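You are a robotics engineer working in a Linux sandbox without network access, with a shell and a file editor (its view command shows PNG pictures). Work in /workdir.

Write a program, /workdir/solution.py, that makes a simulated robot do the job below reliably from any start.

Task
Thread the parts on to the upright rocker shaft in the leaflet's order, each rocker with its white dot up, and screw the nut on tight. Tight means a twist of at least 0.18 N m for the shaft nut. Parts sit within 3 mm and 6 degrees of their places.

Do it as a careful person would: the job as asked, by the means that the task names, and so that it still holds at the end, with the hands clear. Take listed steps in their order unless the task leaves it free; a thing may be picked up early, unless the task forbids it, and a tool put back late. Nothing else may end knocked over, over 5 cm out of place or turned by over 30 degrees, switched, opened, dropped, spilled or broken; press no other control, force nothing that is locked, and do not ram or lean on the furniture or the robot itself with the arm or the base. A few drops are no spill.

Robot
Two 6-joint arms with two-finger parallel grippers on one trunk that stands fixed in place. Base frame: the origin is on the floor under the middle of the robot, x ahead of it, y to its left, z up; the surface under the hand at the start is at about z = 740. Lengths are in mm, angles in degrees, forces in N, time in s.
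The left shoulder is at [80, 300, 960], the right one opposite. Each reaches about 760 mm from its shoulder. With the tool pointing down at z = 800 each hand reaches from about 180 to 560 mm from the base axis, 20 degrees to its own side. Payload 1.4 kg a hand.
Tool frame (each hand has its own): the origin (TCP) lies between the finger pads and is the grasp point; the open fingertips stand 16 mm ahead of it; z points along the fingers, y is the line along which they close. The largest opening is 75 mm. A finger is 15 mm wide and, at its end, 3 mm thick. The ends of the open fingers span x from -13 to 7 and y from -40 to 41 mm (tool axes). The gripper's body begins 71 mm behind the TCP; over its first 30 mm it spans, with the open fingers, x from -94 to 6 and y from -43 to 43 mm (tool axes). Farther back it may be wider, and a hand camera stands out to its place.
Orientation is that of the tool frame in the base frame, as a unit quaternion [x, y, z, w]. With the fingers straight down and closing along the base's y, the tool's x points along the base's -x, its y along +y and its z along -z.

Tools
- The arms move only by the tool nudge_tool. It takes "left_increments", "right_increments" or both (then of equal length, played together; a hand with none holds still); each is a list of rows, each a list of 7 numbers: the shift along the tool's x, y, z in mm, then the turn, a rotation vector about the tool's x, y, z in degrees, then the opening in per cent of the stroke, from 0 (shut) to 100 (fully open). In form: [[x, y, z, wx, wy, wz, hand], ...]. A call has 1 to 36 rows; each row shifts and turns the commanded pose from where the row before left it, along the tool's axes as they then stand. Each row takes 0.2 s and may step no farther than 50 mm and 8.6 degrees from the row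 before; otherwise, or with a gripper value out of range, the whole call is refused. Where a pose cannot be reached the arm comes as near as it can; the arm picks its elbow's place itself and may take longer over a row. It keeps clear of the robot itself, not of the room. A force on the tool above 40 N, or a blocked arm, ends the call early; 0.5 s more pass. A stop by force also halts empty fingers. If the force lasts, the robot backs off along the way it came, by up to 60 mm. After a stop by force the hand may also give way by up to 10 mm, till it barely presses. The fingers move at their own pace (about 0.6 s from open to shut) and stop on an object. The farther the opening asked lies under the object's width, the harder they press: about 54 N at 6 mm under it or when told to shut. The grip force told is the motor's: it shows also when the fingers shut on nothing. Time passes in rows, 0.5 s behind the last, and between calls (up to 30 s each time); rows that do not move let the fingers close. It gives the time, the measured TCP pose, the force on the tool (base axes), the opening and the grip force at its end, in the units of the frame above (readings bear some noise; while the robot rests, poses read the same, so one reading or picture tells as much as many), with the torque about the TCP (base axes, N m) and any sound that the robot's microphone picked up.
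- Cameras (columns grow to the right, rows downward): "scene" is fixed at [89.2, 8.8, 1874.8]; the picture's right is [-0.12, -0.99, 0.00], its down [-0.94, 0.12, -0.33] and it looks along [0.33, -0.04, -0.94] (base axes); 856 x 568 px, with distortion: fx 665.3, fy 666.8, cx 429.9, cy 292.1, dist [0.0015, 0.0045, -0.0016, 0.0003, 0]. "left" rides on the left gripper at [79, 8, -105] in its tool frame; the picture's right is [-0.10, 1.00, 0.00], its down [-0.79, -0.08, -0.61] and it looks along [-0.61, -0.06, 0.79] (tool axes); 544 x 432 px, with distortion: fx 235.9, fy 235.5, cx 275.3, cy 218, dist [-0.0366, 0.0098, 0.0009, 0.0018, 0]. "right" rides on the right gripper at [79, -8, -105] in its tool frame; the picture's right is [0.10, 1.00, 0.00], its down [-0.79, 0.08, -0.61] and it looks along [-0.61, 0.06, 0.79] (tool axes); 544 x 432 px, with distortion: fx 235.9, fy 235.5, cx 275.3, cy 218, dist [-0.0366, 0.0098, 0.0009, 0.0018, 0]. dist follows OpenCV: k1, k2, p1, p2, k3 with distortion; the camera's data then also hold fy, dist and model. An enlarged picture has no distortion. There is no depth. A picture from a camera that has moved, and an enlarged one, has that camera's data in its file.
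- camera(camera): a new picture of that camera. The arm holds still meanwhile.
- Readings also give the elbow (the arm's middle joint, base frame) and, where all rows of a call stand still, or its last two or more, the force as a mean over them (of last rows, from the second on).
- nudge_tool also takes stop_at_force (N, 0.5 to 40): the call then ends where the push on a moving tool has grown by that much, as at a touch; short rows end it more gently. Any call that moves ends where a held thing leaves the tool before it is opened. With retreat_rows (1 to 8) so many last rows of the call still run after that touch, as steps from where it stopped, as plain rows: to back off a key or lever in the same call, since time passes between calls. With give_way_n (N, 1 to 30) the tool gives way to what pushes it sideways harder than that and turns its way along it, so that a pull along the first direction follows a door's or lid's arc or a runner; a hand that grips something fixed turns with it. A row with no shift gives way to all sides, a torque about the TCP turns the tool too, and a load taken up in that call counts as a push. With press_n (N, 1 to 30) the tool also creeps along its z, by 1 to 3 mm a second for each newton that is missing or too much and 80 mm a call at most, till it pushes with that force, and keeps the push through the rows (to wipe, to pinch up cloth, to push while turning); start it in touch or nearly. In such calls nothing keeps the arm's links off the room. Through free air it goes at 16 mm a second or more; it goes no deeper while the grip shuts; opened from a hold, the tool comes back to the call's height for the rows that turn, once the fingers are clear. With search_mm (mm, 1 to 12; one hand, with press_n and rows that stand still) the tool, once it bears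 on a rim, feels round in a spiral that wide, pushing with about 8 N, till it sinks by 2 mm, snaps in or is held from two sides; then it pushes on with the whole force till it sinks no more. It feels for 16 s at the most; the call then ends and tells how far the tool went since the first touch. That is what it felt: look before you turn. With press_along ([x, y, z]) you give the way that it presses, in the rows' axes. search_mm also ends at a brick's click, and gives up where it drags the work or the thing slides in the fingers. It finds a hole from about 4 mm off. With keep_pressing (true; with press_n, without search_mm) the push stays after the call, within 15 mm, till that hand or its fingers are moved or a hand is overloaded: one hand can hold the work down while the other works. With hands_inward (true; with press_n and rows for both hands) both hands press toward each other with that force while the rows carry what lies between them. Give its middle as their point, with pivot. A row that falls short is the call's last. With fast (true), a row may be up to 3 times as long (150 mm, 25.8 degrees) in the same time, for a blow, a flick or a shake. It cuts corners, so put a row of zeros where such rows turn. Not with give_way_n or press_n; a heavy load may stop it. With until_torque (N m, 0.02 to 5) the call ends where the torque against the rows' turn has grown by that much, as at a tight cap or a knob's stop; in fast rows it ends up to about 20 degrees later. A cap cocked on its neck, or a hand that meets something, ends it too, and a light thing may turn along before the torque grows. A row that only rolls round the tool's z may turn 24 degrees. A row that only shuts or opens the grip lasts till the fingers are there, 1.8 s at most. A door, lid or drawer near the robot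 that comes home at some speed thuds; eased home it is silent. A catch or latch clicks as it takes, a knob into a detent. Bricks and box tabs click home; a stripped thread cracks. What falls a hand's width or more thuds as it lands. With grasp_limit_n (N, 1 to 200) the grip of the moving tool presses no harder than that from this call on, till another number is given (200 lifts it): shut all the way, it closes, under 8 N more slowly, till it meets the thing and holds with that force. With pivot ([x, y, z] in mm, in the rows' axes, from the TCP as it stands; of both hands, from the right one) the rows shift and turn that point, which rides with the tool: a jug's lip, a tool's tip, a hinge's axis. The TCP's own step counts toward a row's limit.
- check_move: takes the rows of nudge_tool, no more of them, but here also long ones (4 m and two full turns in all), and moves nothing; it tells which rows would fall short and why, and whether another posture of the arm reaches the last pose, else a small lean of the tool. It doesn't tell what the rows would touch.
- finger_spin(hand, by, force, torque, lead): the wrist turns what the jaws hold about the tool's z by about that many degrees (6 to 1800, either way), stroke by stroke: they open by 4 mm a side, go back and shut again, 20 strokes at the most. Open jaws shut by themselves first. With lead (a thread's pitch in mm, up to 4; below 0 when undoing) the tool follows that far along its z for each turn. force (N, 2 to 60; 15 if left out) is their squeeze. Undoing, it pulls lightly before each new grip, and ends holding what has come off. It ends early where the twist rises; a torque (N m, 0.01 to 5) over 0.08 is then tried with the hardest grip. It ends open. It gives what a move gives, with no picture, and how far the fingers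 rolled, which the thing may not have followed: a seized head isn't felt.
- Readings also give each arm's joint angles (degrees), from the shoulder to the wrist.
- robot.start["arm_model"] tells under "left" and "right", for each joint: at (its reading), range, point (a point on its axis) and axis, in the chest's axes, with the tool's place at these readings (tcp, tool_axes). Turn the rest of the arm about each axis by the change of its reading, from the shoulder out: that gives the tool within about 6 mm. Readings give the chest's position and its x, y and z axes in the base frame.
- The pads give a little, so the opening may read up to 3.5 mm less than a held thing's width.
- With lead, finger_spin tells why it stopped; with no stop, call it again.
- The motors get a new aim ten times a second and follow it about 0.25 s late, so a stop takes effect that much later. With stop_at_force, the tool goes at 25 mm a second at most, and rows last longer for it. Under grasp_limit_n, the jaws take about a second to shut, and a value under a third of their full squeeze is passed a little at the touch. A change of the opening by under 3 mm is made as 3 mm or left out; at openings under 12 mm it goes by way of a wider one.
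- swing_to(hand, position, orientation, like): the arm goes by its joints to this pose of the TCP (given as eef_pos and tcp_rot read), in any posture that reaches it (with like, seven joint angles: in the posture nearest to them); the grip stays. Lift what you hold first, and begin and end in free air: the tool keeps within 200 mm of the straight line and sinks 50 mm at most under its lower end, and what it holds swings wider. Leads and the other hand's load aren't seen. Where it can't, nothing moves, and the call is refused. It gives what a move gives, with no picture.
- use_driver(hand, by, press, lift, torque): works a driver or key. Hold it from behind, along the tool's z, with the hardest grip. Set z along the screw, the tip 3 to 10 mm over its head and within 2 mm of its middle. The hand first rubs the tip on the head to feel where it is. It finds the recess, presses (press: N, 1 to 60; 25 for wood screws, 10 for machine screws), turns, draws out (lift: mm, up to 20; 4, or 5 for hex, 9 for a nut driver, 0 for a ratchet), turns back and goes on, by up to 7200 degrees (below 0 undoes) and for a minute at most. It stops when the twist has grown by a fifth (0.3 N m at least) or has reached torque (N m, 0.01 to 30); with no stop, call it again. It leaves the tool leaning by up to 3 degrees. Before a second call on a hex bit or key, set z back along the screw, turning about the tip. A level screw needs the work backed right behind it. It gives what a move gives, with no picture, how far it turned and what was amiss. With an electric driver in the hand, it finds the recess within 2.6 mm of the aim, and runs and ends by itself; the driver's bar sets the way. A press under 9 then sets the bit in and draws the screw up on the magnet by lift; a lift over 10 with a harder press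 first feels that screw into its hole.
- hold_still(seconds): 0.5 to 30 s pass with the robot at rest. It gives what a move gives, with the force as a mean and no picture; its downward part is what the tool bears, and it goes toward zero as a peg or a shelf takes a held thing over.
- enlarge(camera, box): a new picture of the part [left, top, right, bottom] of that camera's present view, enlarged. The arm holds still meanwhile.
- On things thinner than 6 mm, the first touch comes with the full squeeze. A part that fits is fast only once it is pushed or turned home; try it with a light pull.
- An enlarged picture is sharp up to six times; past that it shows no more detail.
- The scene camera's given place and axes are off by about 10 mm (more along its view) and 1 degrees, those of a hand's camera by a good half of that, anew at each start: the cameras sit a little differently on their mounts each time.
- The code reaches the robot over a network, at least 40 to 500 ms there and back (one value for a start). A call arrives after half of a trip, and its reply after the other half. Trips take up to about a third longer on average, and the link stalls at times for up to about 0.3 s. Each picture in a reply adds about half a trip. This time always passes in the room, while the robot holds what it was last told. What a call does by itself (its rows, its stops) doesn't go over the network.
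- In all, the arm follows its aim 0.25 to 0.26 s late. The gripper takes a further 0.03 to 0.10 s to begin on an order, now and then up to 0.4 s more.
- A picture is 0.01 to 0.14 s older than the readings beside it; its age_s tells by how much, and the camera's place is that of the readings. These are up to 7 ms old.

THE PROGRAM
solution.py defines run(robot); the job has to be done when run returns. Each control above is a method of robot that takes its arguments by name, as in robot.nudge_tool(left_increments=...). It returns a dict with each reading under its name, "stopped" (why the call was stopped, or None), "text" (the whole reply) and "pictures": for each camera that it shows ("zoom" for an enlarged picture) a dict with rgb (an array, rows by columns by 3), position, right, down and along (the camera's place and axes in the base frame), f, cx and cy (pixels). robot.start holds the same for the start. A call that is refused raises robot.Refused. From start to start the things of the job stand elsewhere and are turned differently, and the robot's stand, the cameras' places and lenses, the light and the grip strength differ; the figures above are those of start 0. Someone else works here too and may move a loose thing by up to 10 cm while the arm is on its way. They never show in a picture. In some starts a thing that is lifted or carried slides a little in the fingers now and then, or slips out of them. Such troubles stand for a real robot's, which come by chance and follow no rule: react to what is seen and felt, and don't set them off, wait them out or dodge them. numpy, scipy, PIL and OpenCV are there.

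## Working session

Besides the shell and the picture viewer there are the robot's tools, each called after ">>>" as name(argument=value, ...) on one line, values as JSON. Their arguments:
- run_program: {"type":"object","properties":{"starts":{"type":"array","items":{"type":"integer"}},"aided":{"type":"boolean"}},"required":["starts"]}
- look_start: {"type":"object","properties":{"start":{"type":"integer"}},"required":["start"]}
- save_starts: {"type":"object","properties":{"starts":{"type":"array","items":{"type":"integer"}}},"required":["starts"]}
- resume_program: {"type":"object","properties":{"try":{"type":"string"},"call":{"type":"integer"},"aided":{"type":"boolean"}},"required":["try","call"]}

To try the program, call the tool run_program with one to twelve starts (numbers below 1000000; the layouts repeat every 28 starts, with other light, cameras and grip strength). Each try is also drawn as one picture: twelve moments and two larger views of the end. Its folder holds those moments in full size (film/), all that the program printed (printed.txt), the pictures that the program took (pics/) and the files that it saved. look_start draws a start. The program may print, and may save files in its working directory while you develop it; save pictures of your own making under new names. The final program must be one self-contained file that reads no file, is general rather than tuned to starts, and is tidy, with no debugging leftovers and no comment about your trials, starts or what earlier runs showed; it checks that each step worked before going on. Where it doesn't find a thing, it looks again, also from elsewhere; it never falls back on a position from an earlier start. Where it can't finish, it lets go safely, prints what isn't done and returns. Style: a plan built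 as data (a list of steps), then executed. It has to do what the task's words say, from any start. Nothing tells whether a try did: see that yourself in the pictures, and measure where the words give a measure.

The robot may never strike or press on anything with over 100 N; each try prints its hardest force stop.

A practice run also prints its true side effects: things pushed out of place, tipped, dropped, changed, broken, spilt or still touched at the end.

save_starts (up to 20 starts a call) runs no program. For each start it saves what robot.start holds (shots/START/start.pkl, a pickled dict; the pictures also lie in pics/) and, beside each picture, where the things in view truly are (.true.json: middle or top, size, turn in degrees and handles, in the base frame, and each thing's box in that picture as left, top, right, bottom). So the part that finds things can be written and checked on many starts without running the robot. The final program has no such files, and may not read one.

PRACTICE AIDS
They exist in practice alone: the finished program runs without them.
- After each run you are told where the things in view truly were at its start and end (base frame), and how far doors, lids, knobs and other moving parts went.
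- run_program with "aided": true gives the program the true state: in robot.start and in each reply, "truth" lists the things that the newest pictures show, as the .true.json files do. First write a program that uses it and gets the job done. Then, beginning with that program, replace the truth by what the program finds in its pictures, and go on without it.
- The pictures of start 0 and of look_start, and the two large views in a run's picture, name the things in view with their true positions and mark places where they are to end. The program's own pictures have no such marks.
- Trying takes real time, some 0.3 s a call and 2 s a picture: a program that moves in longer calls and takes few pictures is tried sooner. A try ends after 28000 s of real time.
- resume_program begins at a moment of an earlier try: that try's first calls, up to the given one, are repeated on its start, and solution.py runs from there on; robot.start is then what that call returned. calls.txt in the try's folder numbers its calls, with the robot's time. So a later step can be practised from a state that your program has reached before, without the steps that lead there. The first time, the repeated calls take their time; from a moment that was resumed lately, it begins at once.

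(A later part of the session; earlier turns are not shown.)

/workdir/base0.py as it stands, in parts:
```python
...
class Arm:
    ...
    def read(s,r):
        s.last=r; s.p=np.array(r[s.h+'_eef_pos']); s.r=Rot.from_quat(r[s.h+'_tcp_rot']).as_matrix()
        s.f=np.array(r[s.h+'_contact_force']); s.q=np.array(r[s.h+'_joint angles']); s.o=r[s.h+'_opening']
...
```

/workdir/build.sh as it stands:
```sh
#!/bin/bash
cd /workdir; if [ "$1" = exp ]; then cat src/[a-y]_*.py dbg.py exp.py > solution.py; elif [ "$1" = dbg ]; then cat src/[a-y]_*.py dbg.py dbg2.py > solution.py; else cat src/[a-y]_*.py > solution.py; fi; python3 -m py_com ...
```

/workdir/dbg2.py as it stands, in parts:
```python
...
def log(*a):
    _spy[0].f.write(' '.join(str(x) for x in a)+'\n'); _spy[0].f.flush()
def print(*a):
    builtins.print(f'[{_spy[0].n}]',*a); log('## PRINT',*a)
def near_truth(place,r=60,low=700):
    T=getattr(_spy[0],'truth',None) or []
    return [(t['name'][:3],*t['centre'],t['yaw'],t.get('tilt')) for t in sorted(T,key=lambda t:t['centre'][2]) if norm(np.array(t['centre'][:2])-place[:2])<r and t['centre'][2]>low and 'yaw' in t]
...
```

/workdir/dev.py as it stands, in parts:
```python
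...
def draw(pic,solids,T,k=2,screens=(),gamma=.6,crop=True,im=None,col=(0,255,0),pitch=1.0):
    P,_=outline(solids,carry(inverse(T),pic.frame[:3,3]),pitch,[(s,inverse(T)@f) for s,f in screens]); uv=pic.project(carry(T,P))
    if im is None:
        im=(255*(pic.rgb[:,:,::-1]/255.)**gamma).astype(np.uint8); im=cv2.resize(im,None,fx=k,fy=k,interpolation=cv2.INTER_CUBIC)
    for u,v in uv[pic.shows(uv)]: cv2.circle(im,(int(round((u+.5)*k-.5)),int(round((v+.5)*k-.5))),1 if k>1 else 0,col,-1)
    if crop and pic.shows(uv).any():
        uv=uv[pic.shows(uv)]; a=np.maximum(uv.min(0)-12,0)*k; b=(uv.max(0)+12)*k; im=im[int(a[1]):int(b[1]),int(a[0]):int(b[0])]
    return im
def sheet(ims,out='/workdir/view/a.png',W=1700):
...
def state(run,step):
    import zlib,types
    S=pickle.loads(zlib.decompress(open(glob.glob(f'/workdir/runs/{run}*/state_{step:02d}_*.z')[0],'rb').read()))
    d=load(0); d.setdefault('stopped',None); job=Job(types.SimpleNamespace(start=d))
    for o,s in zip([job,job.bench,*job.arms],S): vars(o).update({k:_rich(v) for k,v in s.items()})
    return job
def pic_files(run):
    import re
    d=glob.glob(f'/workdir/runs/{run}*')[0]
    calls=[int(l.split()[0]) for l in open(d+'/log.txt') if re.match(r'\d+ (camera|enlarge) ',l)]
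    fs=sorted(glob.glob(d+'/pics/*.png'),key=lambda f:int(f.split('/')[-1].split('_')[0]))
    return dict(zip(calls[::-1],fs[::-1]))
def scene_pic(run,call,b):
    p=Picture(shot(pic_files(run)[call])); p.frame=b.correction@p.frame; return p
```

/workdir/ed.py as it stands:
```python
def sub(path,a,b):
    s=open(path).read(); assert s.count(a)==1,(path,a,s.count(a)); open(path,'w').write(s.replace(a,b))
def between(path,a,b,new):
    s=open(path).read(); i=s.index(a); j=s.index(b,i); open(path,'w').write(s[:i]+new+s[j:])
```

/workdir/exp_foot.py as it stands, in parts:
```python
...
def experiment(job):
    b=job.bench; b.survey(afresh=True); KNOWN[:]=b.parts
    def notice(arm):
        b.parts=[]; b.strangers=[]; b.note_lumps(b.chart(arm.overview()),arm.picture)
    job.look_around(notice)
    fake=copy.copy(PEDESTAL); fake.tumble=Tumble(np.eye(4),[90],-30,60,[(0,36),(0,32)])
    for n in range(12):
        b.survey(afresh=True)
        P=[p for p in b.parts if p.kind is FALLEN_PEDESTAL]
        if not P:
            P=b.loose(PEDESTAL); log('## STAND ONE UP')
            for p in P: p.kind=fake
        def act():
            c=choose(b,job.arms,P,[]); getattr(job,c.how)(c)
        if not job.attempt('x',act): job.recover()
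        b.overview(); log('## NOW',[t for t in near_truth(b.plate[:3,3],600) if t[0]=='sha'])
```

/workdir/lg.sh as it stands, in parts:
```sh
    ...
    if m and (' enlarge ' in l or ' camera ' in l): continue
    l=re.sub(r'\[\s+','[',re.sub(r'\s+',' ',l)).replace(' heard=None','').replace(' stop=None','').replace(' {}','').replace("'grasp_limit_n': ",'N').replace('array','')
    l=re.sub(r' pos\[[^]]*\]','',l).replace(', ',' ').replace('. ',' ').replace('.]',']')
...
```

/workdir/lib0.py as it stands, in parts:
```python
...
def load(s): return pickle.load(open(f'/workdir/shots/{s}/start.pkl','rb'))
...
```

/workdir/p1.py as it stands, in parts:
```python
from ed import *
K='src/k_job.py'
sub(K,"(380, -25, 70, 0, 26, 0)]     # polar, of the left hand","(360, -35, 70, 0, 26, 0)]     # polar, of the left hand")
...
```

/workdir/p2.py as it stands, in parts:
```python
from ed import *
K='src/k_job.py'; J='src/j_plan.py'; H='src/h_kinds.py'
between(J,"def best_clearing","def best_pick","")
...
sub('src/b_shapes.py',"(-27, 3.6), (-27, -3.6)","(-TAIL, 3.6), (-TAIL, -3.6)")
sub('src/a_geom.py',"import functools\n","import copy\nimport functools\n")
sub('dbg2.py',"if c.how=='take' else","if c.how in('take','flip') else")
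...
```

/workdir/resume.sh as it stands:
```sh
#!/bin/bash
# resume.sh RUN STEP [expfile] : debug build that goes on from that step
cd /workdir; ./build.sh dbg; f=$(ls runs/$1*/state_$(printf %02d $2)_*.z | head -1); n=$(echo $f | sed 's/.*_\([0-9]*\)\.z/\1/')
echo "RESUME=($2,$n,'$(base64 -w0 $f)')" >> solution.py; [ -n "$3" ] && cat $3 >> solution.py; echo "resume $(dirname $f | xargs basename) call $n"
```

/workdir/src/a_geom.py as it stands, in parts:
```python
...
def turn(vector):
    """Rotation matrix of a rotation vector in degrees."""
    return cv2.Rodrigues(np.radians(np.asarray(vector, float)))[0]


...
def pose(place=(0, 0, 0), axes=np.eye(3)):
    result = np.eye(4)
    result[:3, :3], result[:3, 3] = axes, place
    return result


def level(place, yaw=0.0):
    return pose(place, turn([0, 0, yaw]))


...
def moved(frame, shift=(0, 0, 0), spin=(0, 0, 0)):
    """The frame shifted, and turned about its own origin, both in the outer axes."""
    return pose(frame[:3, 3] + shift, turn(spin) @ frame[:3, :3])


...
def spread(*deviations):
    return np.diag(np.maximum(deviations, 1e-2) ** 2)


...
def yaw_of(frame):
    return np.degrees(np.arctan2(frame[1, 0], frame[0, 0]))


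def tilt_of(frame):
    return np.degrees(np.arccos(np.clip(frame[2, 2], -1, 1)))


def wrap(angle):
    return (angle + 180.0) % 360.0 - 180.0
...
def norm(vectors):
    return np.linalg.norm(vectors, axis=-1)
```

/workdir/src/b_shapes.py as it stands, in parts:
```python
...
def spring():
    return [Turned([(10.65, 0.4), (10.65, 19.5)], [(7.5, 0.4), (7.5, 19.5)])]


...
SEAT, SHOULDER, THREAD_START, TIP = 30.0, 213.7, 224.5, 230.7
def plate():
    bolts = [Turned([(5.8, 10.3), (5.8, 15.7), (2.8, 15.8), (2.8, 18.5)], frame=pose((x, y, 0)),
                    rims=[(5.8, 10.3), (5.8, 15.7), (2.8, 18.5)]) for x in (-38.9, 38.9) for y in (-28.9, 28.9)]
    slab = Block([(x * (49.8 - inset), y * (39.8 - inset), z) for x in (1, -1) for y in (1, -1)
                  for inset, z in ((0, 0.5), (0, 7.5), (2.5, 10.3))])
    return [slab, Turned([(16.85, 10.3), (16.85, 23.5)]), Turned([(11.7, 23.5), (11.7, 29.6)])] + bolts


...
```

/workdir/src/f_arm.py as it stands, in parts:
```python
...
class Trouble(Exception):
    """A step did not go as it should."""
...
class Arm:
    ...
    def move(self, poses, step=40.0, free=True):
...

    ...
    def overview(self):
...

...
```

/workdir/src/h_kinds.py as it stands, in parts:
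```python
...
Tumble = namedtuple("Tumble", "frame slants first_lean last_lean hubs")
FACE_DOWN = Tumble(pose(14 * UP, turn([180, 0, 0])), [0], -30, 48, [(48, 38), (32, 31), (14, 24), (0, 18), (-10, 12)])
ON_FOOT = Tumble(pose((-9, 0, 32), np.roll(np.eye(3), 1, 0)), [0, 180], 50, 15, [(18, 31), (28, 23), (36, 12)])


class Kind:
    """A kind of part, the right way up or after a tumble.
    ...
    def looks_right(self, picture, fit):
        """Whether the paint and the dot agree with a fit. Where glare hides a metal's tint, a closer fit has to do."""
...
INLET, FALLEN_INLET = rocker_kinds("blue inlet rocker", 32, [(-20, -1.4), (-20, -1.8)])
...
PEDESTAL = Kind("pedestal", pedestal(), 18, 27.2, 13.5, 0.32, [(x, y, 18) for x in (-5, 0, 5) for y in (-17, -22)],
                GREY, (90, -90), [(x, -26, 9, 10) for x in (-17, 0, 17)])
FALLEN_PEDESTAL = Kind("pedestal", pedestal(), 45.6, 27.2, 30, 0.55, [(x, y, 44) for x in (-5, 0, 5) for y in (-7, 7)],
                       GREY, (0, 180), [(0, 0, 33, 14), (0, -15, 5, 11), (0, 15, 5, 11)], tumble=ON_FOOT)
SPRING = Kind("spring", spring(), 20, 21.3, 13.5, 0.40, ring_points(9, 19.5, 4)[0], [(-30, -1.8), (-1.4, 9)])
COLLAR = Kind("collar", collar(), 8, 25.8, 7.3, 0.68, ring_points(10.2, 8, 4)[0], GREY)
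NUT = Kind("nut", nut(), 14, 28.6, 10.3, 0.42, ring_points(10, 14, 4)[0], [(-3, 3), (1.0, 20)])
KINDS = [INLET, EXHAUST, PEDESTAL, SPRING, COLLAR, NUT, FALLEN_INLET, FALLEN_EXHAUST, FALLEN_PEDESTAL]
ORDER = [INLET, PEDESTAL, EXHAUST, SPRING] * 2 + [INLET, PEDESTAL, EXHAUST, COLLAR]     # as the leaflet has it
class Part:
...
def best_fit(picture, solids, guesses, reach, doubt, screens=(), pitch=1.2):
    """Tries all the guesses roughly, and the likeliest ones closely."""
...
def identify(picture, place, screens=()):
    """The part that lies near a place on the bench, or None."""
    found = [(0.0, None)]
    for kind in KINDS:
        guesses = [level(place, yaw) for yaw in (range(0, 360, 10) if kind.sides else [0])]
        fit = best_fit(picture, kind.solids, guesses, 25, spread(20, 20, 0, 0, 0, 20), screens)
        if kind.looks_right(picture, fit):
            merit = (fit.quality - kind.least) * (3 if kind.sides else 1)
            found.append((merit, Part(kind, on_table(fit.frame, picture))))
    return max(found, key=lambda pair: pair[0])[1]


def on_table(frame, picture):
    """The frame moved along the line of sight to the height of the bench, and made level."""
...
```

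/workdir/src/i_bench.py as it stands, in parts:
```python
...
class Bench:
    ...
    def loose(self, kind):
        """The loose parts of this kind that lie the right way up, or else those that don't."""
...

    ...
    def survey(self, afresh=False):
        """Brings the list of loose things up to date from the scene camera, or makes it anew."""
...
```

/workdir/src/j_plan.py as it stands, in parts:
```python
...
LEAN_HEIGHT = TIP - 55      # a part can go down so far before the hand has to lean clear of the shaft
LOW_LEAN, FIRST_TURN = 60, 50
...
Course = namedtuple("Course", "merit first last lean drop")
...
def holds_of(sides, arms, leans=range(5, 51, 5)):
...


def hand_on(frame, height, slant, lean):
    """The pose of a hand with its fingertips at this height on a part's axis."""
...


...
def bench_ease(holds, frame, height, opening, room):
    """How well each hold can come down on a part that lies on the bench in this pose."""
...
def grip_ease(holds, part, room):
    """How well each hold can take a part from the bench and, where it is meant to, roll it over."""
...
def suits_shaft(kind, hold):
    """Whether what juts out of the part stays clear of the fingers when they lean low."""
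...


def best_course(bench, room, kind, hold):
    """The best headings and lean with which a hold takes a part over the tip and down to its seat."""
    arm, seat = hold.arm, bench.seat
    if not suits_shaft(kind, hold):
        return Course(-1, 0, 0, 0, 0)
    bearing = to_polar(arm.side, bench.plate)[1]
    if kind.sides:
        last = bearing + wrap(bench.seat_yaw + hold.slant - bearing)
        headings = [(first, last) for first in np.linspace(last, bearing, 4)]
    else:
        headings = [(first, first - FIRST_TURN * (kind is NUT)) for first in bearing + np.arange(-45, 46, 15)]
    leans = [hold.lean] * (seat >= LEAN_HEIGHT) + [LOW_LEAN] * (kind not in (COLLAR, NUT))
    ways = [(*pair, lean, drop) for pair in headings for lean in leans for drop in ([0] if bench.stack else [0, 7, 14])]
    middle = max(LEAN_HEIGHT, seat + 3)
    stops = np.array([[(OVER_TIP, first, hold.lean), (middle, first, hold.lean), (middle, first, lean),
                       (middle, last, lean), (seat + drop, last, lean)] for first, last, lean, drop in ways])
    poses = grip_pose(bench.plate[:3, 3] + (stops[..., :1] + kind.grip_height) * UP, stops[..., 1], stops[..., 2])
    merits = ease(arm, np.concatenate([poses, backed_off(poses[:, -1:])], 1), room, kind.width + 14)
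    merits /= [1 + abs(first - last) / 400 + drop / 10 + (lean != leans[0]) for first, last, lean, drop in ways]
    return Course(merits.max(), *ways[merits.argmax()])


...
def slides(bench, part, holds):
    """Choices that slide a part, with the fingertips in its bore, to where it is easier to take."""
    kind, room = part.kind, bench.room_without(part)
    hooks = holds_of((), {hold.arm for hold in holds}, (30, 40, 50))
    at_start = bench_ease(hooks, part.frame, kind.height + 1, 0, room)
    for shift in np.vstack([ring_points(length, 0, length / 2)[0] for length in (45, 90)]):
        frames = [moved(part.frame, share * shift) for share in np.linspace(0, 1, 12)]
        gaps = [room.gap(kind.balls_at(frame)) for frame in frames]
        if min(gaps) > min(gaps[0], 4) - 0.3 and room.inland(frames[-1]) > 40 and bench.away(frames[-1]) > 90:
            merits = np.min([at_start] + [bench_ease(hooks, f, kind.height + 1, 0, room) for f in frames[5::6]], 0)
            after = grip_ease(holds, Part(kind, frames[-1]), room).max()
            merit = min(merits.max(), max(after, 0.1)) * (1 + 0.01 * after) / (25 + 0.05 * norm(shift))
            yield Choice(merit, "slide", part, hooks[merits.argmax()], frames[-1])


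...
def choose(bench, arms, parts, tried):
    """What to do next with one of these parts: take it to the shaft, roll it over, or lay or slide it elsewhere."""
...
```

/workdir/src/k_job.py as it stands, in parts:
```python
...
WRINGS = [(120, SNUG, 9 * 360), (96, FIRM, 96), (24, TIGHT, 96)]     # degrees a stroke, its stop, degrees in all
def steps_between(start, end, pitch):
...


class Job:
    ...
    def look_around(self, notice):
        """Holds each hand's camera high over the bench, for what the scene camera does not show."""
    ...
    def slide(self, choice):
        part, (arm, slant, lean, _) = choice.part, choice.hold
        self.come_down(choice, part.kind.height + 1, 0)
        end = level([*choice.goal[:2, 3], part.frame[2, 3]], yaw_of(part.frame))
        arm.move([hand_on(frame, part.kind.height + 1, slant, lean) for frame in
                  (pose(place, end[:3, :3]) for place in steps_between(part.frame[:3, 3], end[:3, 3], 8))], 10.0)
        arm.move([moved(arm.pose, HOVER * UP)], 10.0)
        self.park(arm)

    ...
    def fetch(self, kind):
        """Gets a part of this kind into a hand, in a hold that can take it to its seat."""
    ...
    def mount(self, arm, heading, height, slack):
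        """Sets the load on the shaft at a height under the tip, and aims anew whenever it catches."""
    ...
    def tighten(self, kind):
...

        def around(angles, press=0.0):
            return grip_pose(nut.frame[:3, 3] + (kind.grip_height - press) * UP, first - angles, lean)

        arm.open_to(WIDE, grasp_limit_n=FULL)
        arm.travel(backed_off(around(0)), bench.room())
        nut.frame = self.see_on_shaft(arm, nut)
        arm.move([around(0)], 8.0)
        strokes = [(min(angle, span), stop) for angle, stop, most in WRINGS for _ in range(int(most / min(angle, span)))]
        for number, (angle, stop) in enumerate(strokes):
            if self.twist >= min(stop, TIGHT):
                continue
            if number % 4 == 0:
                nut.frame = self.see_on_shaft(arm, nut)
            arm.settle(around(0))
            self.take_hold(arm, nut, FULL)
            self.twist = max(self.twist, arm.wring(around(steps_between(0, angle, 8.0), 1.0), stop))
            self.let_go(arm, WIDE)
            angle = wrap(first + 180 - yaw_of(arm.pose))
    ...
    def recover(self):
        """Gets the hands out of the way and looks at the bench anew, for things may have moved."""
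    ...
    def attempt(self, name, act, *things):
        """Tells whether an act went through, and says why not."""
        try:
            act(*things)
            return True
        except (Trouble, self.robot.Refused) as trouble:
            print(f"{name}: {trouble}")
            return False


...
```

```bash
cd /workdir && grep -l "id1.pkl\|id2.pkl" *.py; python3 - <<'E'
import pickle,numpy as np
for f in('id1.pkl','id2.pkl'):
    try:
        R=pickle.load(open(f,'rb')); print(f,len(R),str(R[0])[:400])
    except Exception as e: print(f,e)
E
ls shots | wc -l; ls shots/5 shots/5/pics
```

```text
t67.py
id1.pkl 1347 ('031_start57', 'blue inlet rocker', 'blue inlet rocker', np.float64(0.8313731713903824), np.True_, array([-6.048421  , -5.294125  , -0.29755497], dtype=float32), array([531.44596168, 102.38225733, 740.        ]))
id2.pkl 185 ('031_start57', 'nut', 'pedestal', np.float64(0.2350493912657926), np.False_, array([ 0.00033379, -0.05788612, -0.00197697], dtype=float32), array([351.20045783, -11.43292581, 740.        ]))
28
shots/5:
pics
start.pkl

shots/5/pics:
000_left.json
000_left.png
000_left.true.json
000_right.json
000_right.png
000_right.true.json
000_scene.json
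000_scene.png
000_scene.true.json
```

```bash
cd /workdir && python3 - <<'E'
import pickle,numpy as np
for f in('id1.pkl','id2.pkl'):
    R=pickle.load(open(f,'rb'))
    t=sorted(round(float(r[3]),2) for r in R if r[1]=='pedestal' and r[2]=='pedestal'); print(f,'true',len(t),t[:12],np.median(t))
    for a,b in((1,2),(2,1)):
        t=sorted(((round(float(r[3]),2),str(r[a])[:6]) for r in R if r[a]!='pedestal' and r[b]=='pedestal' and r[4]),reverse=True); print(' false',a,t[:8])
E
```

```text
id1.pkl true 66 [0.41, 0.45, 0.53, 0.56, 0.59, 0.6, 0.61, 0.61, 0.61, 0.61, 0.61, 0.62] 0.69
 false 1 []
 false 2 [(0.71, 'collar'), (0.66, 'collar'), (0.63, 'collar'), (0.62, 'collar'), (0.6, 'collar'), (0.58, 'collar'), (0.57, 'collar'), (0.56, 'collar')]
id2.pkl true 0 [] nan
 false 1 [(0.19, 'strang')]
 false 2 []
numpy/_core/fromnumeric.py:3860: RuntimeWarning: Mean of empty slice.
  return _methods._mean(a, axis=axis, dtype=dtype,
numpy/_core/_methods.py:144: RuntimeWarning: invalid value encountered in scalar divide
  ret = ret.dtype.type(ret / rcount)
```

```bash
cd /workdir && python3 - <<'E'
from ed import sub
sub('src/h_kinds.py',"found.append((merit, Part(kind, on_table(fit.frame, picture))))","found.append((merit, Part(kind, on_table(fit.frame, picture)) if fit.quality > 0.39 else None))")
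sub('src/j_plan.py','''    at_start = bench_ease(hooks, part.frame, kind.height + 1, 0, room)
''','''    at_start = bench_ease(hooks, part.frame, kind.height + 1, 0, room)
    before = max(grip_ease(holds, part, room).max(), 0)
''')
sub('src/j_plan.py','''            after = grip_ease(holds, Part(kind, frames[-1]), room).max()
            merit = min(merits.max(), max(after, 0.1)) * (1 + 0.01 * after) / (25 + 0.05 * norm(shift))''','''            gain = grip_ease(holds, Part(kind, frames[-1]), room).max() - before
            merit = min(merits.max(), max(gain, 0.1)) * (1 + 0.01 * gain) / (25 + 0.05 * norm(shift))''')
sub('exp_foot.py',"    job.look_around(notice)\n","")
E
./resume.sh 037_start199 4 exp_foot.py
```

```text
resume 037_start199 call 43
```

>>> resume_program(try="037_start199", call=43, aided=true)

```text
start 199: the program ran to its end; ended at 1162 s after 417 calls; force stops 0; side effects: none; picture: runs/049_start199/film.png
truly, at the start (base frame, mm): inlet rocker middle [277.0, 207.0, 747.0], turned -75.0 degrees; shaft pedestal middle [655.0, 350.0, 749.0], turned 11.0 degrees; exhaust rocker middle [296.0, -23.0, 747.0], turned -17.0 degrees; spacer spring middle [561.0, 93.0, 750.0], turned 175.0 degrees; inlet rocker middle [338.0, 370.0, 747.0], turned 25.0 degrees; shaft pedestal middle [409.0, -103.0, 749.0], turned 55.0 degrees; exhaust rocker middle [265.0, -105.0, 747.0], turned -51.0 degrees; spacer spring middle [507.0, 22.0, 750.0], turned 141.0 degrees; inlet rocker middle [573.0, 285.0, 747.0], turned 93.0 degrees; shaft pedestal middle [389.0, 284.0, 749.0], turned 100.0 degrees; exhaust rocker middle [337.0, 47.0, 747.0], turned 157.0 degrees; end collar middle [589.0, 381.0, 744.0], turned 14.0 degrees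; shaft nut middle [488.0, -212.0, 747.0], turned -112.0 degrees; new nozzle middle [435.0, -230.0, 767.0], turned 90.0 degrees; new spacer middle [345.0, -230.0, 746.0], turned 90.0 degrees; sooty nozzle middle [545.0, -310.0, 767.0], turned 90.0 degrees
truly, at the end (base frame, mm): inlet rocker middle [277.0, 207.0, 747.0], turned -75.0 degrees; shaft pedestal middle [647.0, 348.0, 749.0], turned 23.0 degrees; exhaust rocker middle [296.0, -23.0, 747.0], turned -17.0 degrees; spacer spring middle [561.0, 93.0, 750.0], turned 175.0 degrees; inlet rocker middle [338.0, 370.0, 747.0], turned 25.0 degrees; shaft pedestal middle [409.0, -103.0, 749.0], turned 55.0 degrees; exhaust rocker middle [265.0, -105.0, 747.0], turned -51.0 degrees; spacer spring middle [507.0, 22.0, 750.0], turned 141.0 degrees; inlet rocker middle [573.0, 285.0, 747.0], turned 93.0 degrees; shaft pedestal middle [324.0, 276.0, 749.0], turned -30.0 degrees; exhaust rocker middle [337.0, 47.0, 747.0], turned 157.0 degrees; end collar middle [589.0, 381.0, 744.0], turned 14.0 degrees; shaft nut middle [488.0, -212.0, 747.0], turned -112.0 degrees; scrap tray middle [405.0, -650.0, 755.0], turned -90.0 degrees
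truly, parts that move: right spares cupboard door turns from 0 (shut) to 105 (open) degrees: 0 at the start, 0 to 0 on the way, 0 at the end
[460] cpu 501
```

```bash
cd /workdir && grep -E "choice|PRINT|STAND|NOW" runs/049*/log.txt | sed "s/('sha', 655.0, 350.0, 749.0, 11.0, 0),\? \?//; s/('sha', 488.0, -212.0, 747.0, -112.0, 0),\? \?//; s/('sha', 409.0, -103.0, 749.0, 55.0, 0),\? \?//" | cut -c1-150
```

```text
## STAND ONE UP
## choice lay pedestal [379. 280.] 100 left (-74, 15, 16) m0.3 (array([314., 286.]), -30) cpu6.4
## NOW [('sha', 313.0, 278.0, 749.0, -30.0, 0)]
## STAND ONE UP
## choice roll pedestal [317. 283.] -30 left (90, -30, 0) m1.2 (15.0, 0.0, 0.0, 0.0, 0.0) cpu4.2
## NOW [('sha', 322.0, 289.0, 763.0, -30.0, 90)]
## choice lay pedestal [321. 287.] 60 left (0, 30, 0) m4.3 (array([426., -12.]), 30) cpu5.0
## NOW [('sha', 428.0, -9.0, 763.0, -60.0, 90)]
## choice roll pedestal [427.  -8.] 30 right (0, 50, 0) m15.2 (15.0, 0.0, 0.0, 0.0, 0.0) cpu0.0
## NOW [('sha', 461.0, 12.0, 749.0, -60.0, 0)]
## STAND ONE UP
## choice lay pedestal [467.  18.] -59 left (90, 30, 0) m0.5 (array([432., 296.]), -150) cpu4.9
## NOW [('sha', 428.0, 304.0, 749.0, -150.0, 0)]
## STAND ONE UP
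## choice roll pedestal [430. 294.] -151 left (90, -30, 0) m2.0 (15.0, 0.0, 0.0, 0.0, 0.0) cpu3.4
## NOW [('sha', 435.0, 293.0, 763.0, -151.0, 90)]
## choice roll pedestal [433. 290.] -61 left (0, 50, 0) m14.5 (15.0, 0.0, 0.0, 0.0, 0.0) cpu0.0
## NOW [('sha', 453.0, 270.0, 749.0, -148.0, 0)]
## STAND ONE UP
## choice slide pedestal [647. 354.] 11 left (0, 30, 0) m0.2 (array([608., 332.]), 11) cpu6.7
## NOW [('sha', 647.0, 348.0, 749.0, 23.0, 0), ('sha', 453.0, 270.0, 749.0, -148.0, 0)]
## STAND ONE UP
## choice lay pedestal [455. 260.] -149 left (90, 30, 0) m0.1 (array([422., 350.]), -30) cpu6.7
## NOW [('sha', 647.0, 348.0, 749.0, 23.0, 0), ('sha', 418.0, 341.0, 749.0, -31.0, 0)]
## STAND ONE UP
## choice roll pedestal [421. 346.] -30 left (90, -30, 0) m0.7 (15.0, 0.0, 0.0, 0.0, 0.0) cpu3.9
## NOW [('sha', 647.0, 348.0, 749.0, 23.0, 0), ('sha', 424.0, 353.0, 763.0, -30.0, 90)]
## choice roll pedestal [422. 350.] 60 left (0, 50, 0) m14.7 (15.0, 0.0, 0.0, 0.0, 0.0) cpu0.0
## NOW [('sha', 647.0, 348.0, 749.0, 23.0, 0), ('sha', 441.0, 376.0, 749.0, -33.0, 0)]
## STAND ONE UP
## choice lay pedestal [443. 380.] -33 left (90, 30, 0) m0.2 (array([328., 282.]), -30) cpu5.7
## NOW [('sha', 647.0, 348.0, 749.0, 23.0, 0), ('sha', 324.0, 276.0, 749.0, -30.0, 0)]
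## PRINT cpu 501
```

```bash
cd /workdir && n=$(grep -n "choice slide" runs/049*/log.txt | head -1 | cut -d: -f1); sed -n "$n,$((n+28))p" runs/049*/log.txt | grep -v enlarge | sed 's/heard=None//; s/stop=None//; s/{}//' | cut -c1-150
```

```text
## choice slide pedestal [647. 354.] 11 left (0, 30, 0) m0.2 (array([608., 332.]), 11) cpu6.7
312 t803.5 left rows1 g64 {'grasp_limit_n': 200} pos[98.4, 532.0, 1012.2] o47.7 gf0.1 F[0.5, -1.7, -1.5] T[0.05, -0.05, -0.02]  
313 t810.5 left rows29 g64  pos[645.3, 352.3, 828.5] o47.7 gf0.1 F[-6.4, -1.1, 1.1] T[-0.02, -0.01, 0.02]  
   > come_down miss [-0.5  1.7  0.4  0.1  0.1  0.3] free 16
# fit d018 come_down q0.79 d [ 4.6  4.8 -0.7  0.   0.1  0.8] 
315 t812.7 left rows1 g0  pos[645.3, 352.3, 828.5] o0.0 gf44.6 F[-6.4, -1.0, 0.1] T[0.0, 0.02, 0.05]  
316 t814.7 left rows6 g0  pos[647.8, 359.3, 786.9] o0.0 gf44.1 F[-4.5, -0.7, 0.0] T[0.0, 0.04, -0.07]  
   > come_down miss [ 1.9 -0.4  2.3 -0.  -0.4 -0.2] free 17
# fit d019 come_down q0.86 d [ 0.1  0.5 -0.1  0.1  0.1  0.1] 
318 t817.0 left rows3 g0  pos[648.7, 360.2, 771.7] o0.0 gf44.8 F[-4.1, -0.3, 2.0] T[0.01, 0.0, 0.0]  
   > come_down miss [ 1.1 -0.8  1.3 -0.  -0.4 -0. ] free 18
319 t818.6 left rows4 g0  pos[651.5, 360.2, 775.8] o0.0 gf44.9 F[12.2, 0.3, -1.3] T[0.01, 0.1, 0.03]  
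   > come_down miss [-1.6 -0.8 -2.7 -0.1  0.7  0.1] free 18
320 t820.1 left rows3 g0  pos[651.2, 358.6, 775.8] o0.0 gf44.2 F[-7.0, -0.3, 1.0] T[-0.05, -0.02, -0.02]  
   > come_down miss [-1.4  0.8 -2.7 -0.1  0.3 -0. ] free 18
321 t821.4 left rows2 g0  pos[648.7, 359.7, 770.7] o0.0 gf44.7 F[-7.7, -0.4, 0.7] T[0.05, -0.03, 0.02]  
   > come_down miss [ 1.1 -0.3  2.3 -0.  -0.3 -0.1] free 18
322 t822.9 left rows3 g0  pos[651.5, 359.6, 775.6] o0.0 gf45.0 F[6.0, 0.9, -0.5] T[0.02, 0.03, 0.02]  
   > come_down miss [-1.7 -0.2 -2.5  0.1  0.3  0.2] free 18
323 t824.2 left rows2 g0  pos[649.7, 359.2, 771.6] o0.0 gf44.6 F[7.7, 0.8, -0.5] T[-0.03, 0.07, -0.01]  
   > come_down miss [ 0.2  0.2  1.5  0.   0.2 -0. ] free 18
324 t826.7 left rows8 g0  pos[606.4, 331.8, 774.0] o0.0 gf44.7 F[6.1, 1.4, -0.8] T[-0.02, 0.04, -0.06]  
   > slide miss [-0.4 -0.1 -1.5 -0.1  0.3 -0. ] free 23
325 t829.0 left rows7 g0  pos[606.2, 331.4, 829.2] o0.0 gf44.3 F[-0.8, -0.9, -2.0] T[-0.03, -0.01, -0.03]  
   > slide miss [ 0.2  0.3  0.   0.1 -0.3  0.1] free 39
326 t835.5 left rows27 g0  pos[98.2, 529.0, 1014.6] o0.0 gf44.0 F[1.1, 0.4, -1.0] T[0.03, 0.0, 0.03]  
   > park miss [ 0.4  1.8  0.2  0.1  0.3 -0.1] free 16
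```

```bash
cd /workdir && python3 - <<'E'
from ed import sub
sub('src/k_job.py','''        end = level([*choice.goal[:2, 3], part.frame[2, 3]], yaw_of(part.frame))
        arm.move([hand_on(frame, part.kind.height + 1, slant, lean) for frame in
                  (pose(place, end[:3, :3]) for place in steps_between(part.frame[:3, 3], end[:3, 3], 8))], 10.0)
''','''        start = hand_on(part.frame, part.kind.height - 1.5, slant, lean)
        shifts = steps_between(np.zeros(3), (choice.goal - part.frame)[:3, 3] * [1, 1, 0], 8)
        arm.move([start] + [moved(start, shift) for shift in shifts], 10.0, free=False)
''')
E
cat > exp_back.py <<'E'

def experiment(job):
    b=job.bench
    for kind,h in((INLET,TIP-9),(PEDESTAL,SHOULDER-12),(COLLAR,TIP-9),(SPRING,TIP-9)):
        def act():
            (arm,*_),course=job.fetch(kind); job.mount(arm,course.first,h,5.0); raise Trouble('test')
        if not job.attempt('x',act): job.recover()
        log('## NOW',[t for t in near_truth(b.plate[:3,3],600) if t[5] or t[3]>755])
    for kind in (PEDESTAL,COLLAR,SPRING,NUT,INLET):
        b.survey(); p=max(b.loose(kind),key=lambda p:p.frame[0,3]); c=max(slides(b,p,holds_of(kind.sides,job.arms)),key=lambda c:c.merit)
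        log('## SLIDE',kind.name,p.frame[:2,3],c.goal[:2,3],c.merit,near_truth(p.frame[:3,3],20))
        if c.merit>0 and not job.attempt('x',job.slide,c): job.recover()
        b.overview(); log('## NOW',near_truth(c.goal[:3,3],50))
E
./resume.sh 037_start199 4 exp_back.py
```

```text
resume 037_start199 call 43
```

>>> resume_program(try="037_start199", call=43, aided=true)

```text
start 199: the program ran to its end; ended at 372 s after 106 calls; force stops 0; side effects: none; picture: runs/050_start199/film.png
truly, at the start (base frame, mm): inlet rocker middle [277.0, 207.0, 747.0], turned -75.0 degrees; shaft pedestal middle [655.0, 350.0, 749.0], turned 11.0 degrees; exhaust rocker middle [296.0, -23.0, 747.0], turned -17.0 degrees; spacer spring middle [561.0, 93.0, 750.0], turned 175.0 degrees; inlet rocker middle [338.0, 370.0, 747.0], turned 25.0 degrees; shaft pedestal middle [409.0, -103.0, 749.0], turned 55.0 degrees; exhaust rocker middle [265.0, -105.0, 747.0], turned -51.0 degrees; spacer spring middle [507.0, 22.0, 750.0], turned 141.0 degrees; inlet rocker middle [573.0, 285.0, 747.0], turned 93.0 degrees; shaft pedestal middle [389.0, 284.0, 749.0], turned 100.0 degrees; exhaust rocker middle [337.0, 47.0, 747.0], turned 157.0 degrees; end collar middle [589.0, 381.0, 744.0], turned 14.0 degrees; shaft nut middle [488.0, -212.0, 747.0], turned -112.0 degrees; new nozzle middle [435.0, -230.0, 767.0], turned 90.0 degrees; new spacer middle [345.0, -230.0, 746.0], turned 90.0 degrees; sooty nozzle middle [545.0, -310.0, 767.0], turned 90.0 degrees
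truly, at the end (base frame, mm): inlet rocker middle [277.0, 209.0, 747.0], turned -75.0 degrees; shaft pedestal middle [655.0, 350.0, 749.0], turned 11.0 degrees; exhaust rocker middle [296.0, -23.0, 747.0], turned -17.0 degrees; spacer spring middle [561.0, 93.0, 750.0], turned 175.0 degrees; inlet rocker middle [338.0, 370.0, 747.0], turned 25.0 degrees; shaft pedestal middle [409.0, -103.0, 749.0], turned 55.0 degrees; exhaust rocker middle [265.0, -105.0, 747.0], turned -51.0 degrees; spacer spring middle [507.0, 22.0, 750.0], turned 141.0 degrees; inlet rocker middle [573.0, 285.0, 747.0], turned 93.0 degrees; shaft pedestal middle [486.0, 344.0, 749.0], turned 180.0 degrees; exhaust rocker middle [337.0, 47.0, 747.0], turned 157.0 degrees; end collar middle [589.0, 381.0, 744.0], turned 14.0 degrees; shaft nut middle [488.0, -212.0, 747.0], turned -112.0 degrees; scrap tray middle [405.0, -650.0, 755.0], turned -90.0 degrees
truly, parts that move: right spares cupboard door turns from 0 (shut) to 105 (open) degrees: 0 at the start, 0 to 0 on the way, 0 at the end
[63] x: test
[123] x: test
Traceback (most recent call last):
  File "solution.py", line 2054, in choose
    t=time.process_time(); c=_choose(bench,arms,parts,*a)
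                             ~~~~~~~^^^^^^^^^^^^^^^^^^^^^
  File "solution.py", line 1476, in choose
    how, courses = "take", best_courses(bench, kind, holds)
                           ~~~~~~~~~~~~^^^^^^^^^^^^^^^^^^^^
  File "solution.py", line 1456, in best_courses
    courses = {key: best_course(bench, room, kind, key) for key in set(keys)}
                    ~~~~~~~~~~~^^^^^^^^^^^^^^^^^^^^^^^^
  File "solution.py", line 1372, in best_course
    poses = grip_pose(bench.plate[:3, 3] + (stops[..., :1] + kind.grip_height) * UP, stops[..., 1], stops[..., 2])
                                           ~~~~~~~~~~~~~~~~~~~~~~~~~~~~~~~~~~~~^~~~
ValueError: operands could not be broadcast together with shapes (0,) (3,) 
[149] cpu 80
```

```bash
cd /workdir && python3 - <<'E'
from ed import sub
sub('src/j_plan.py','''    arm, seat = hold.arm, bench.seat
    if not suits_shaft(kind, hold):
        return Course(-1, 0, 0, 0, 0)
''','''    if not suits_shaft(kind, hold):
        return Course(-1, 0, 0, 0, 0)
    on_top = kind in (COLLAR, NUT)
    arm, seat = hold.arm, max(bench.seat, LEAN_HEIGHT * on_top)
''')
sub('src/j_plan.py','[LOW_LEAN] * (kind not in (COLLAR, NUT))','[LOW_LEAN] * (not on_top)')
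sub('src/k_job.py','except (Trouble, self.robot.Refused) as trouble:','except (Trouble, ValueError, self.robot.Refused) as trouble:')
sub('exp_back.py','((INLET,TIP-9),(PEDESTAL,SHOULDER-12),(COLLAR,TIP-9),(SPRING,TIP-9))','((COLLAR,TIP-9),)')
E
./resume.sh 037_start199 4 exp_back.py
```

```text
resume 037_start199 call 43
```

>>> resume_program(try="037_start199", call=43, aided=true)

```text
start 199: the program ran to its end; ended at 375 s after 112 calls; force stops 0; side effects: none; picture: runs/051_start199/film.png
truly, at the start (base frame, mm): inlet rocker middle [277.0, 207.0, 747.0], turned -75.0 degrees; shaft pedestal middle [655.0, 350.0, 749.0], turned 11.0 degrees; exhaust rocker middle [296.0, -23.0, 747.0], turned -17.0 degrees; spacer spring middle [561.0, 93.0, 750.0], turned 175.0 degrees; inlet rocker middle [338.0, 370.0, 747.0], turned 25.0 degrees; shaft pedestal middle [409.0, -103.0, 749.0], turned 55.0 degrees; exhaust rocker middle [265.0, -105.0, 747.0], turned -51.0 degrees; spacer spring middle [507.0, 22.0, 750.0], turned 141.0 degrees; inlet rocker middle [573.0, 285.0, 747.0], turned 93.0 degrees; shaft pedestal middle [389.0, 284.0, 749.0], turned 100.0 degrees; exhaust rocker middle [337.0, 47.0, 747.0], turned 157.0 degrees; end collar middle [589.0, 381.0, 744.0], turned 14.0 degrees; shaft nut middle [488.0, -212.0, 747.0], turned -112.0 degrees; new nozzle middle [435.0, -230.0, 767.0], turned 90.0 degrees; new spacer middle [345.0, -230.0, 746.0], turned 90.0 degrees; sooty nozzle middle [545.0, -310.0, 767.0], turned 90.0 degrees
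truly, at the end (base frame, mm): inlet rocker middle [277.0, 207.0, 747.0], turned -75.0 degrees; shaft pedestal middle [625.0, 336.0, 749.0], turned 54.0 degrees; exhaust rocker middle [296.0, -23.0, 747.0], turned -17.0 degrees; spacer spring middle [564.0, 71.0, 750.0], turned -175.0 degrees; inlet rocker middle [338.0, 370.0, 747.0], turned 25.0 degrees; shaft pedestal middle [409.0, -103.0, 749.0], turned 55.0 degrees; exhaust rocker middle [265.0, -105.0, 747.0], turned -51.0 degrees; spacer spring middle [507.0, 22.0, 750.0], turned 141.0 degrees; inlet rocker middle [572.0, 205.0, 747.0], turned 93.0 degrees; shaft pedestal middle [389.0, 284.0, 749.0], turned 100.0 degrees; exhaust rocker middle [337.0, 47.0, 747.0], turned 157.0 degrees; end collar middle [554.0, 360.0, 744.0], turned 22.0 degrees; shaft nut middle [469.0, -177.0, 747.0], turned -111.0 degrees; scrap tray middle [405.0, -650.0, 755.0], turned -90.0 degrees
truly, parts that move: right spares cupboard door turns from 0 (shut) to 105 (open) degrees: 0 at the start, 0 to 0 on the way, 0 at the end
[60] x: test
[155] cpu 52
```

```bash
cd /workdir && grep -E "SLIDE|NOW" runs/051*/log.txt | cut -c1-150
rm -rf src_v6; cp -r src src_v6; ./build.sh; awk 'length>120{print FILENAME": "FNR": "length}' src/*.py; python3 -m pyflakes solution.py 2>&1 | head; python3 - <<'E'
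import re,collections
s=open('/workdir/solution.py').read()
names=re.findall(r'^\s*(?:def|class) (\w+)',s,re.M)+[n for l in re.findall(r'^([A-Z_, ]+) =',s,re.M) for n in l.replace(' ','').split(',')]
for n in names:
    if len(re.findall(r'\b'+n+r'\b',s))<2: print('unused',n)
print(len(s.splitlines()))
E
```

```text
## NOW []
## SLIDE pedestal [646.97 354.48] [608.   331.98] 0.16572145504015132 [('sha', 655.0, 350.0, 749.0, 11.0, 0)]
## NOW [('sha', 625.0, 336.0, 749.0, 54.0, 0)]
## SLIDE collar [582.84 375.03] [543.87 352.53] 0.0036715237053330223 [('end', 588.0, 380.0, 744.0, 15.0, 0)]
## NOW [('end', 554.0, 360.0, 744.0, 22.0, 0)]
## SLIDE spring [557.1   92.36] [557.1   47.36] 0.00367324861828149 [('spa', 561.0, 93.0, 750.0, 175.0, 0)]
## NOW [('spa', 564.0, 71.0, 750.0, -175.0, 90)]
## SLIDE nut [ 487.7  -208.68] [ 465.2  -169.71] 0.20598618769472496 [('sha', 488.0, -212.0, 747.0, -112.0, 0)]
## NOW [('sha', 469.0, -177.0, 747.0, -111.0, 0)]
## SLIDE blue inlet rocker [569.09 280.09] [569.09 190.09] 0.01852749881227177 [('inl', 573.0, 285.0, 747.0, 93.0, 0)]
## NOW [('inl', 572.0, 205.0, 747.0, 93.0, 0)]
src/k_job.py: 410: 121
python3.13: No module named pyflakes
unused tilt_of
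2003
```

```bash
cd /workdir && grep -n -B1 "lump" runs/051*/log.txt | cut -c1-120 | tail -14; cat > t78.py <<'E'
from dev import *
import re
b=state('037_start199',4).bench; F=pic_files('051'); ims=[]
ON_SIDE=Tumble(pose((-10,0,10.65),turn([0,90,0])),[0,180],-30,48,[(0,14),(0,10)])
k=Kind("spring",spring(),21.3,21.3,9.5,.4,[(x,y,21) for x in range(-8,9,2) for y in(-3,3)],SPRING.tint,(0,180),tumble=ON_SIDE)
for l in open(glob.glob('runs/051*')[0]+'/log.txt'):
    m=re.match(r"(\d+) enlarge",l)
    if m: n=int(m[1])
    m=re.match(r"## lump \[\s*(\S+)\s+(\S+)\s*\] (.*)",l)
    if m:
        p=scene_pic('051',n,b); place=np.array([float(m[1]),float(m[2]),740])
        fit=best_fit(p,k.solids,[level(place,y) for y in range(0,360,10)],25,spread(20,20,0,0,0,20)); print(place,round(fit.quality,2),k.looks_right(p,fit),m[3][:30]); ims.append(draw(p,k.solids,fit.frame,k=2))
sheet(ims)
E
python3 t78.py
```

```text
112:## lump [624. 334.] ('pedestal', array([612., 338.]), 54, 0)
--
135-114 enlarge {'camera': 'scene', 'box': [286, 166, 429, 260]}
136:## lump [548. 354.] ('collar', array([550., 356.]), -6, 0)
--
162-129 enlarge {'camera': 'scene', 'box': [412, 229, 554, 323]}
163:## lump [562.  72.] None
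--
186-142 enlarge {'camera': 'scene', 'box': [505, 335, 648, 429]}
187:## lump [ 470. -170.] ('nut', array([ 469., -174.]), 2, 0)
188-143 enlarge {'camera': 'scene', 'box': [484, 353, 626, 448]}
189:## lump [ 420. -158.] None
190-144 enlarge {'camera': 'scene', 'box': [508, 317, 651, 412]}
191:## lump [ 502. -158.] None
[ 338. -156.  740.] 0.19 False None
[652. 346. 740.] 0.37 False ('pedestal', array([647., 354.
[400. 284. 740.] 0.4 False ('pedestal', array([379., 280.
[570. 286. 740.] 0.41 False ('blue inlet rocker', array([5
[342.  48. 740.] 0.4 False ('red exhaust rocker', array([
[336. 368. 740.] 0.37 False ('blue inlet rocker', array([3
[ 416. -104.  740.] 0.26 False ('pedestal', array([401., -95.
[294. -20. 740.] 0.45 False ('red exhaust rocker', array([
[ 488. -208.  740.] 0.39 False ('nut', array([ 488., -209.]),
[276. 208. 740.] 0.35 False ('blue inlet rocker', array([2
[264. -98. 740.] 0.44 False ('red exhaust rocker', array([
[562.  96. 740.] 0.54 True ('spring', array([557.,  92.])
[510.  26. 740.] 0.48 True ('spring', array([505.,  23.])
[580. 374. 740.] 0.42 False ('collar', array([583., 375.])
[ 532. -226.  740.] 0.39 False None
[ 434. -226.  740.] 0.35 False None
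[ 376. -158.  740.] 0.16 False None
[ 336. -156.  740.] 0.2 False None
[624. 334. 740.] 0.32 False ('pedestal', array([612., 338.
[548. 354. 740.] 0.29 False ('collar', array([550., 356.])
[562.  72. 740.] 0.61 True None
[ 470. -170.  740.] 0.46 False ('nut', array([ 469., -174.]),
[ 420. -158.  740.] 0.36 False None
[ 502. -158.  740.] 0.22 False None
```

View /workdir/view/a.png

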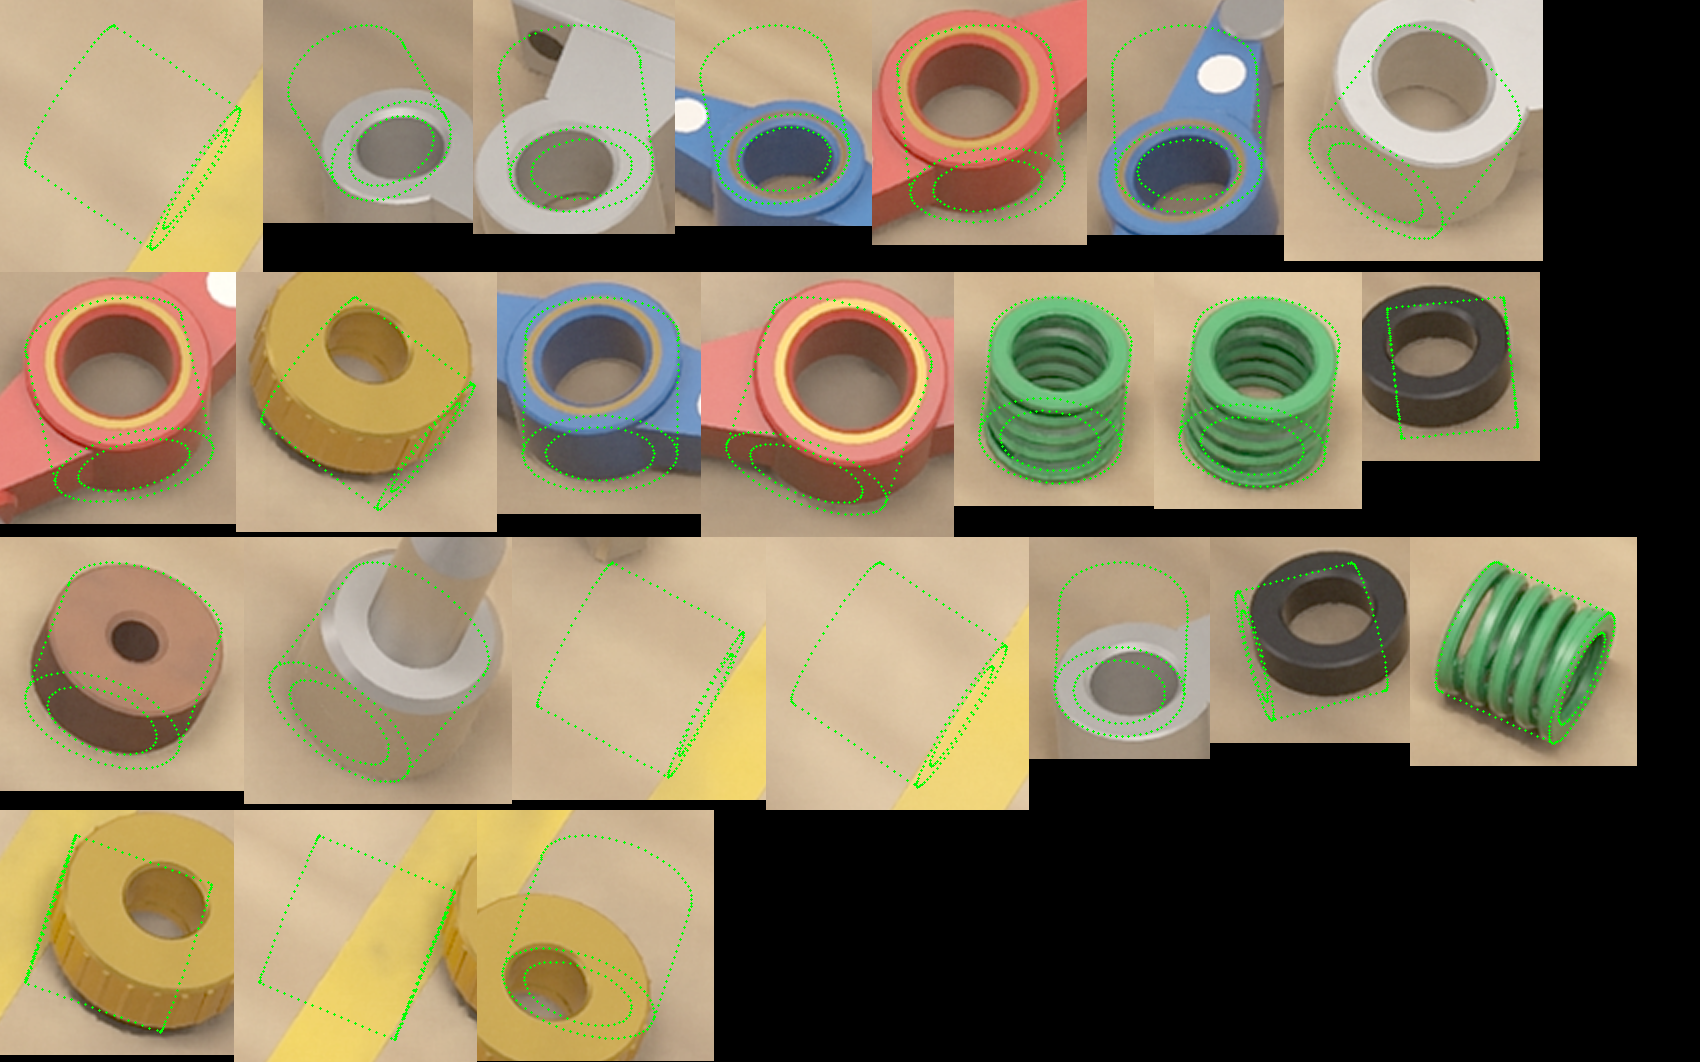

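```bash
cd /workdir && python3 - <<'E'
from ed import sub
p='src/h_kinds.py'
sub(p,'''[(18, 31), (28, 23), (36, 12)])
''','''[(18, 31), (28, 23), (36, 12)])
ON_SIDE = Tumble(pose((-10, 0, 10.65), turn([0, 90, 0])), [0, 180], -30, 55, [(0, 14), (0, 9)])
''')
sub(p,'''COLLAR = Kind(''','''FALLEN_SPRING = Kind("spring", spring(), 21.3, 21.3, 10, 0.5, [(x, y, 21) for x in range(-8, 9, 2) for y in (-3, 3)],
                     SPRING.tint, (0, 180), tumble=ON_SIDE)
COLLAR = Kind(''')
sub(p,'FALLEN_EXHAUST, FALLEN_PEDESTAL]','FALLEN_EXHAUST, FALLEN_PEDESTAL, FALLEN_SPRING]')
sub(p,"(3 if kind.sides else 1)","(3 if len(kind.balls) > 1 else 1)     # a ring fits any hub")
sub('src/a_geom.py','''def tilt_of(frame):
    return np.degrees(np.arccos(np.clip(frame[2, 2], -1, 1)))


''','')
for f in('dbg.py','dev.py'): open(f,'a').write('def tilt_of(frame): return np.degrees(np.arccos(np.clip(frame[2,2],-1,1)))\n')
sub('src/k_job.py','''        strokes = [(min(angle, span), stop) for angle, stop, most in WRINGS for _ in range(int(most / min(angle, span)))]
''','''        strokes = [(min(angle, span), stop) for angle, stop, most in WRINGS
                   for _ in range(int(most / min(angle, span)))]
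''')
E
cat > exp_spr.py <<'E'

def experiment(job):
    b=job.bench
    for n in range(10):
        b.survey(afresh=True); P=[p for p in b.parts if p.kind is FALLEN_SPRING]
        def act():
            if P: c=choose(b,job.arms,P,[])
            else:
                S=b.loose(SPRING); log('## TOPPLE'); c=max(slides(b,S[n%len(S)],holds_of((),job.arms)),key=lambda c:c.merit)
            getattr(job,c.how)(c)
        if not job.attempt('x',act): job.recover()
        b.overview(); log('## NOW',[t for t in near_truth(b.plate[:3,3],700,0) if t[0]=='spa'])
E
./resume.sh 037_start199 4 exp_spr.py
```

```text
resume 037_start199 call 43
```

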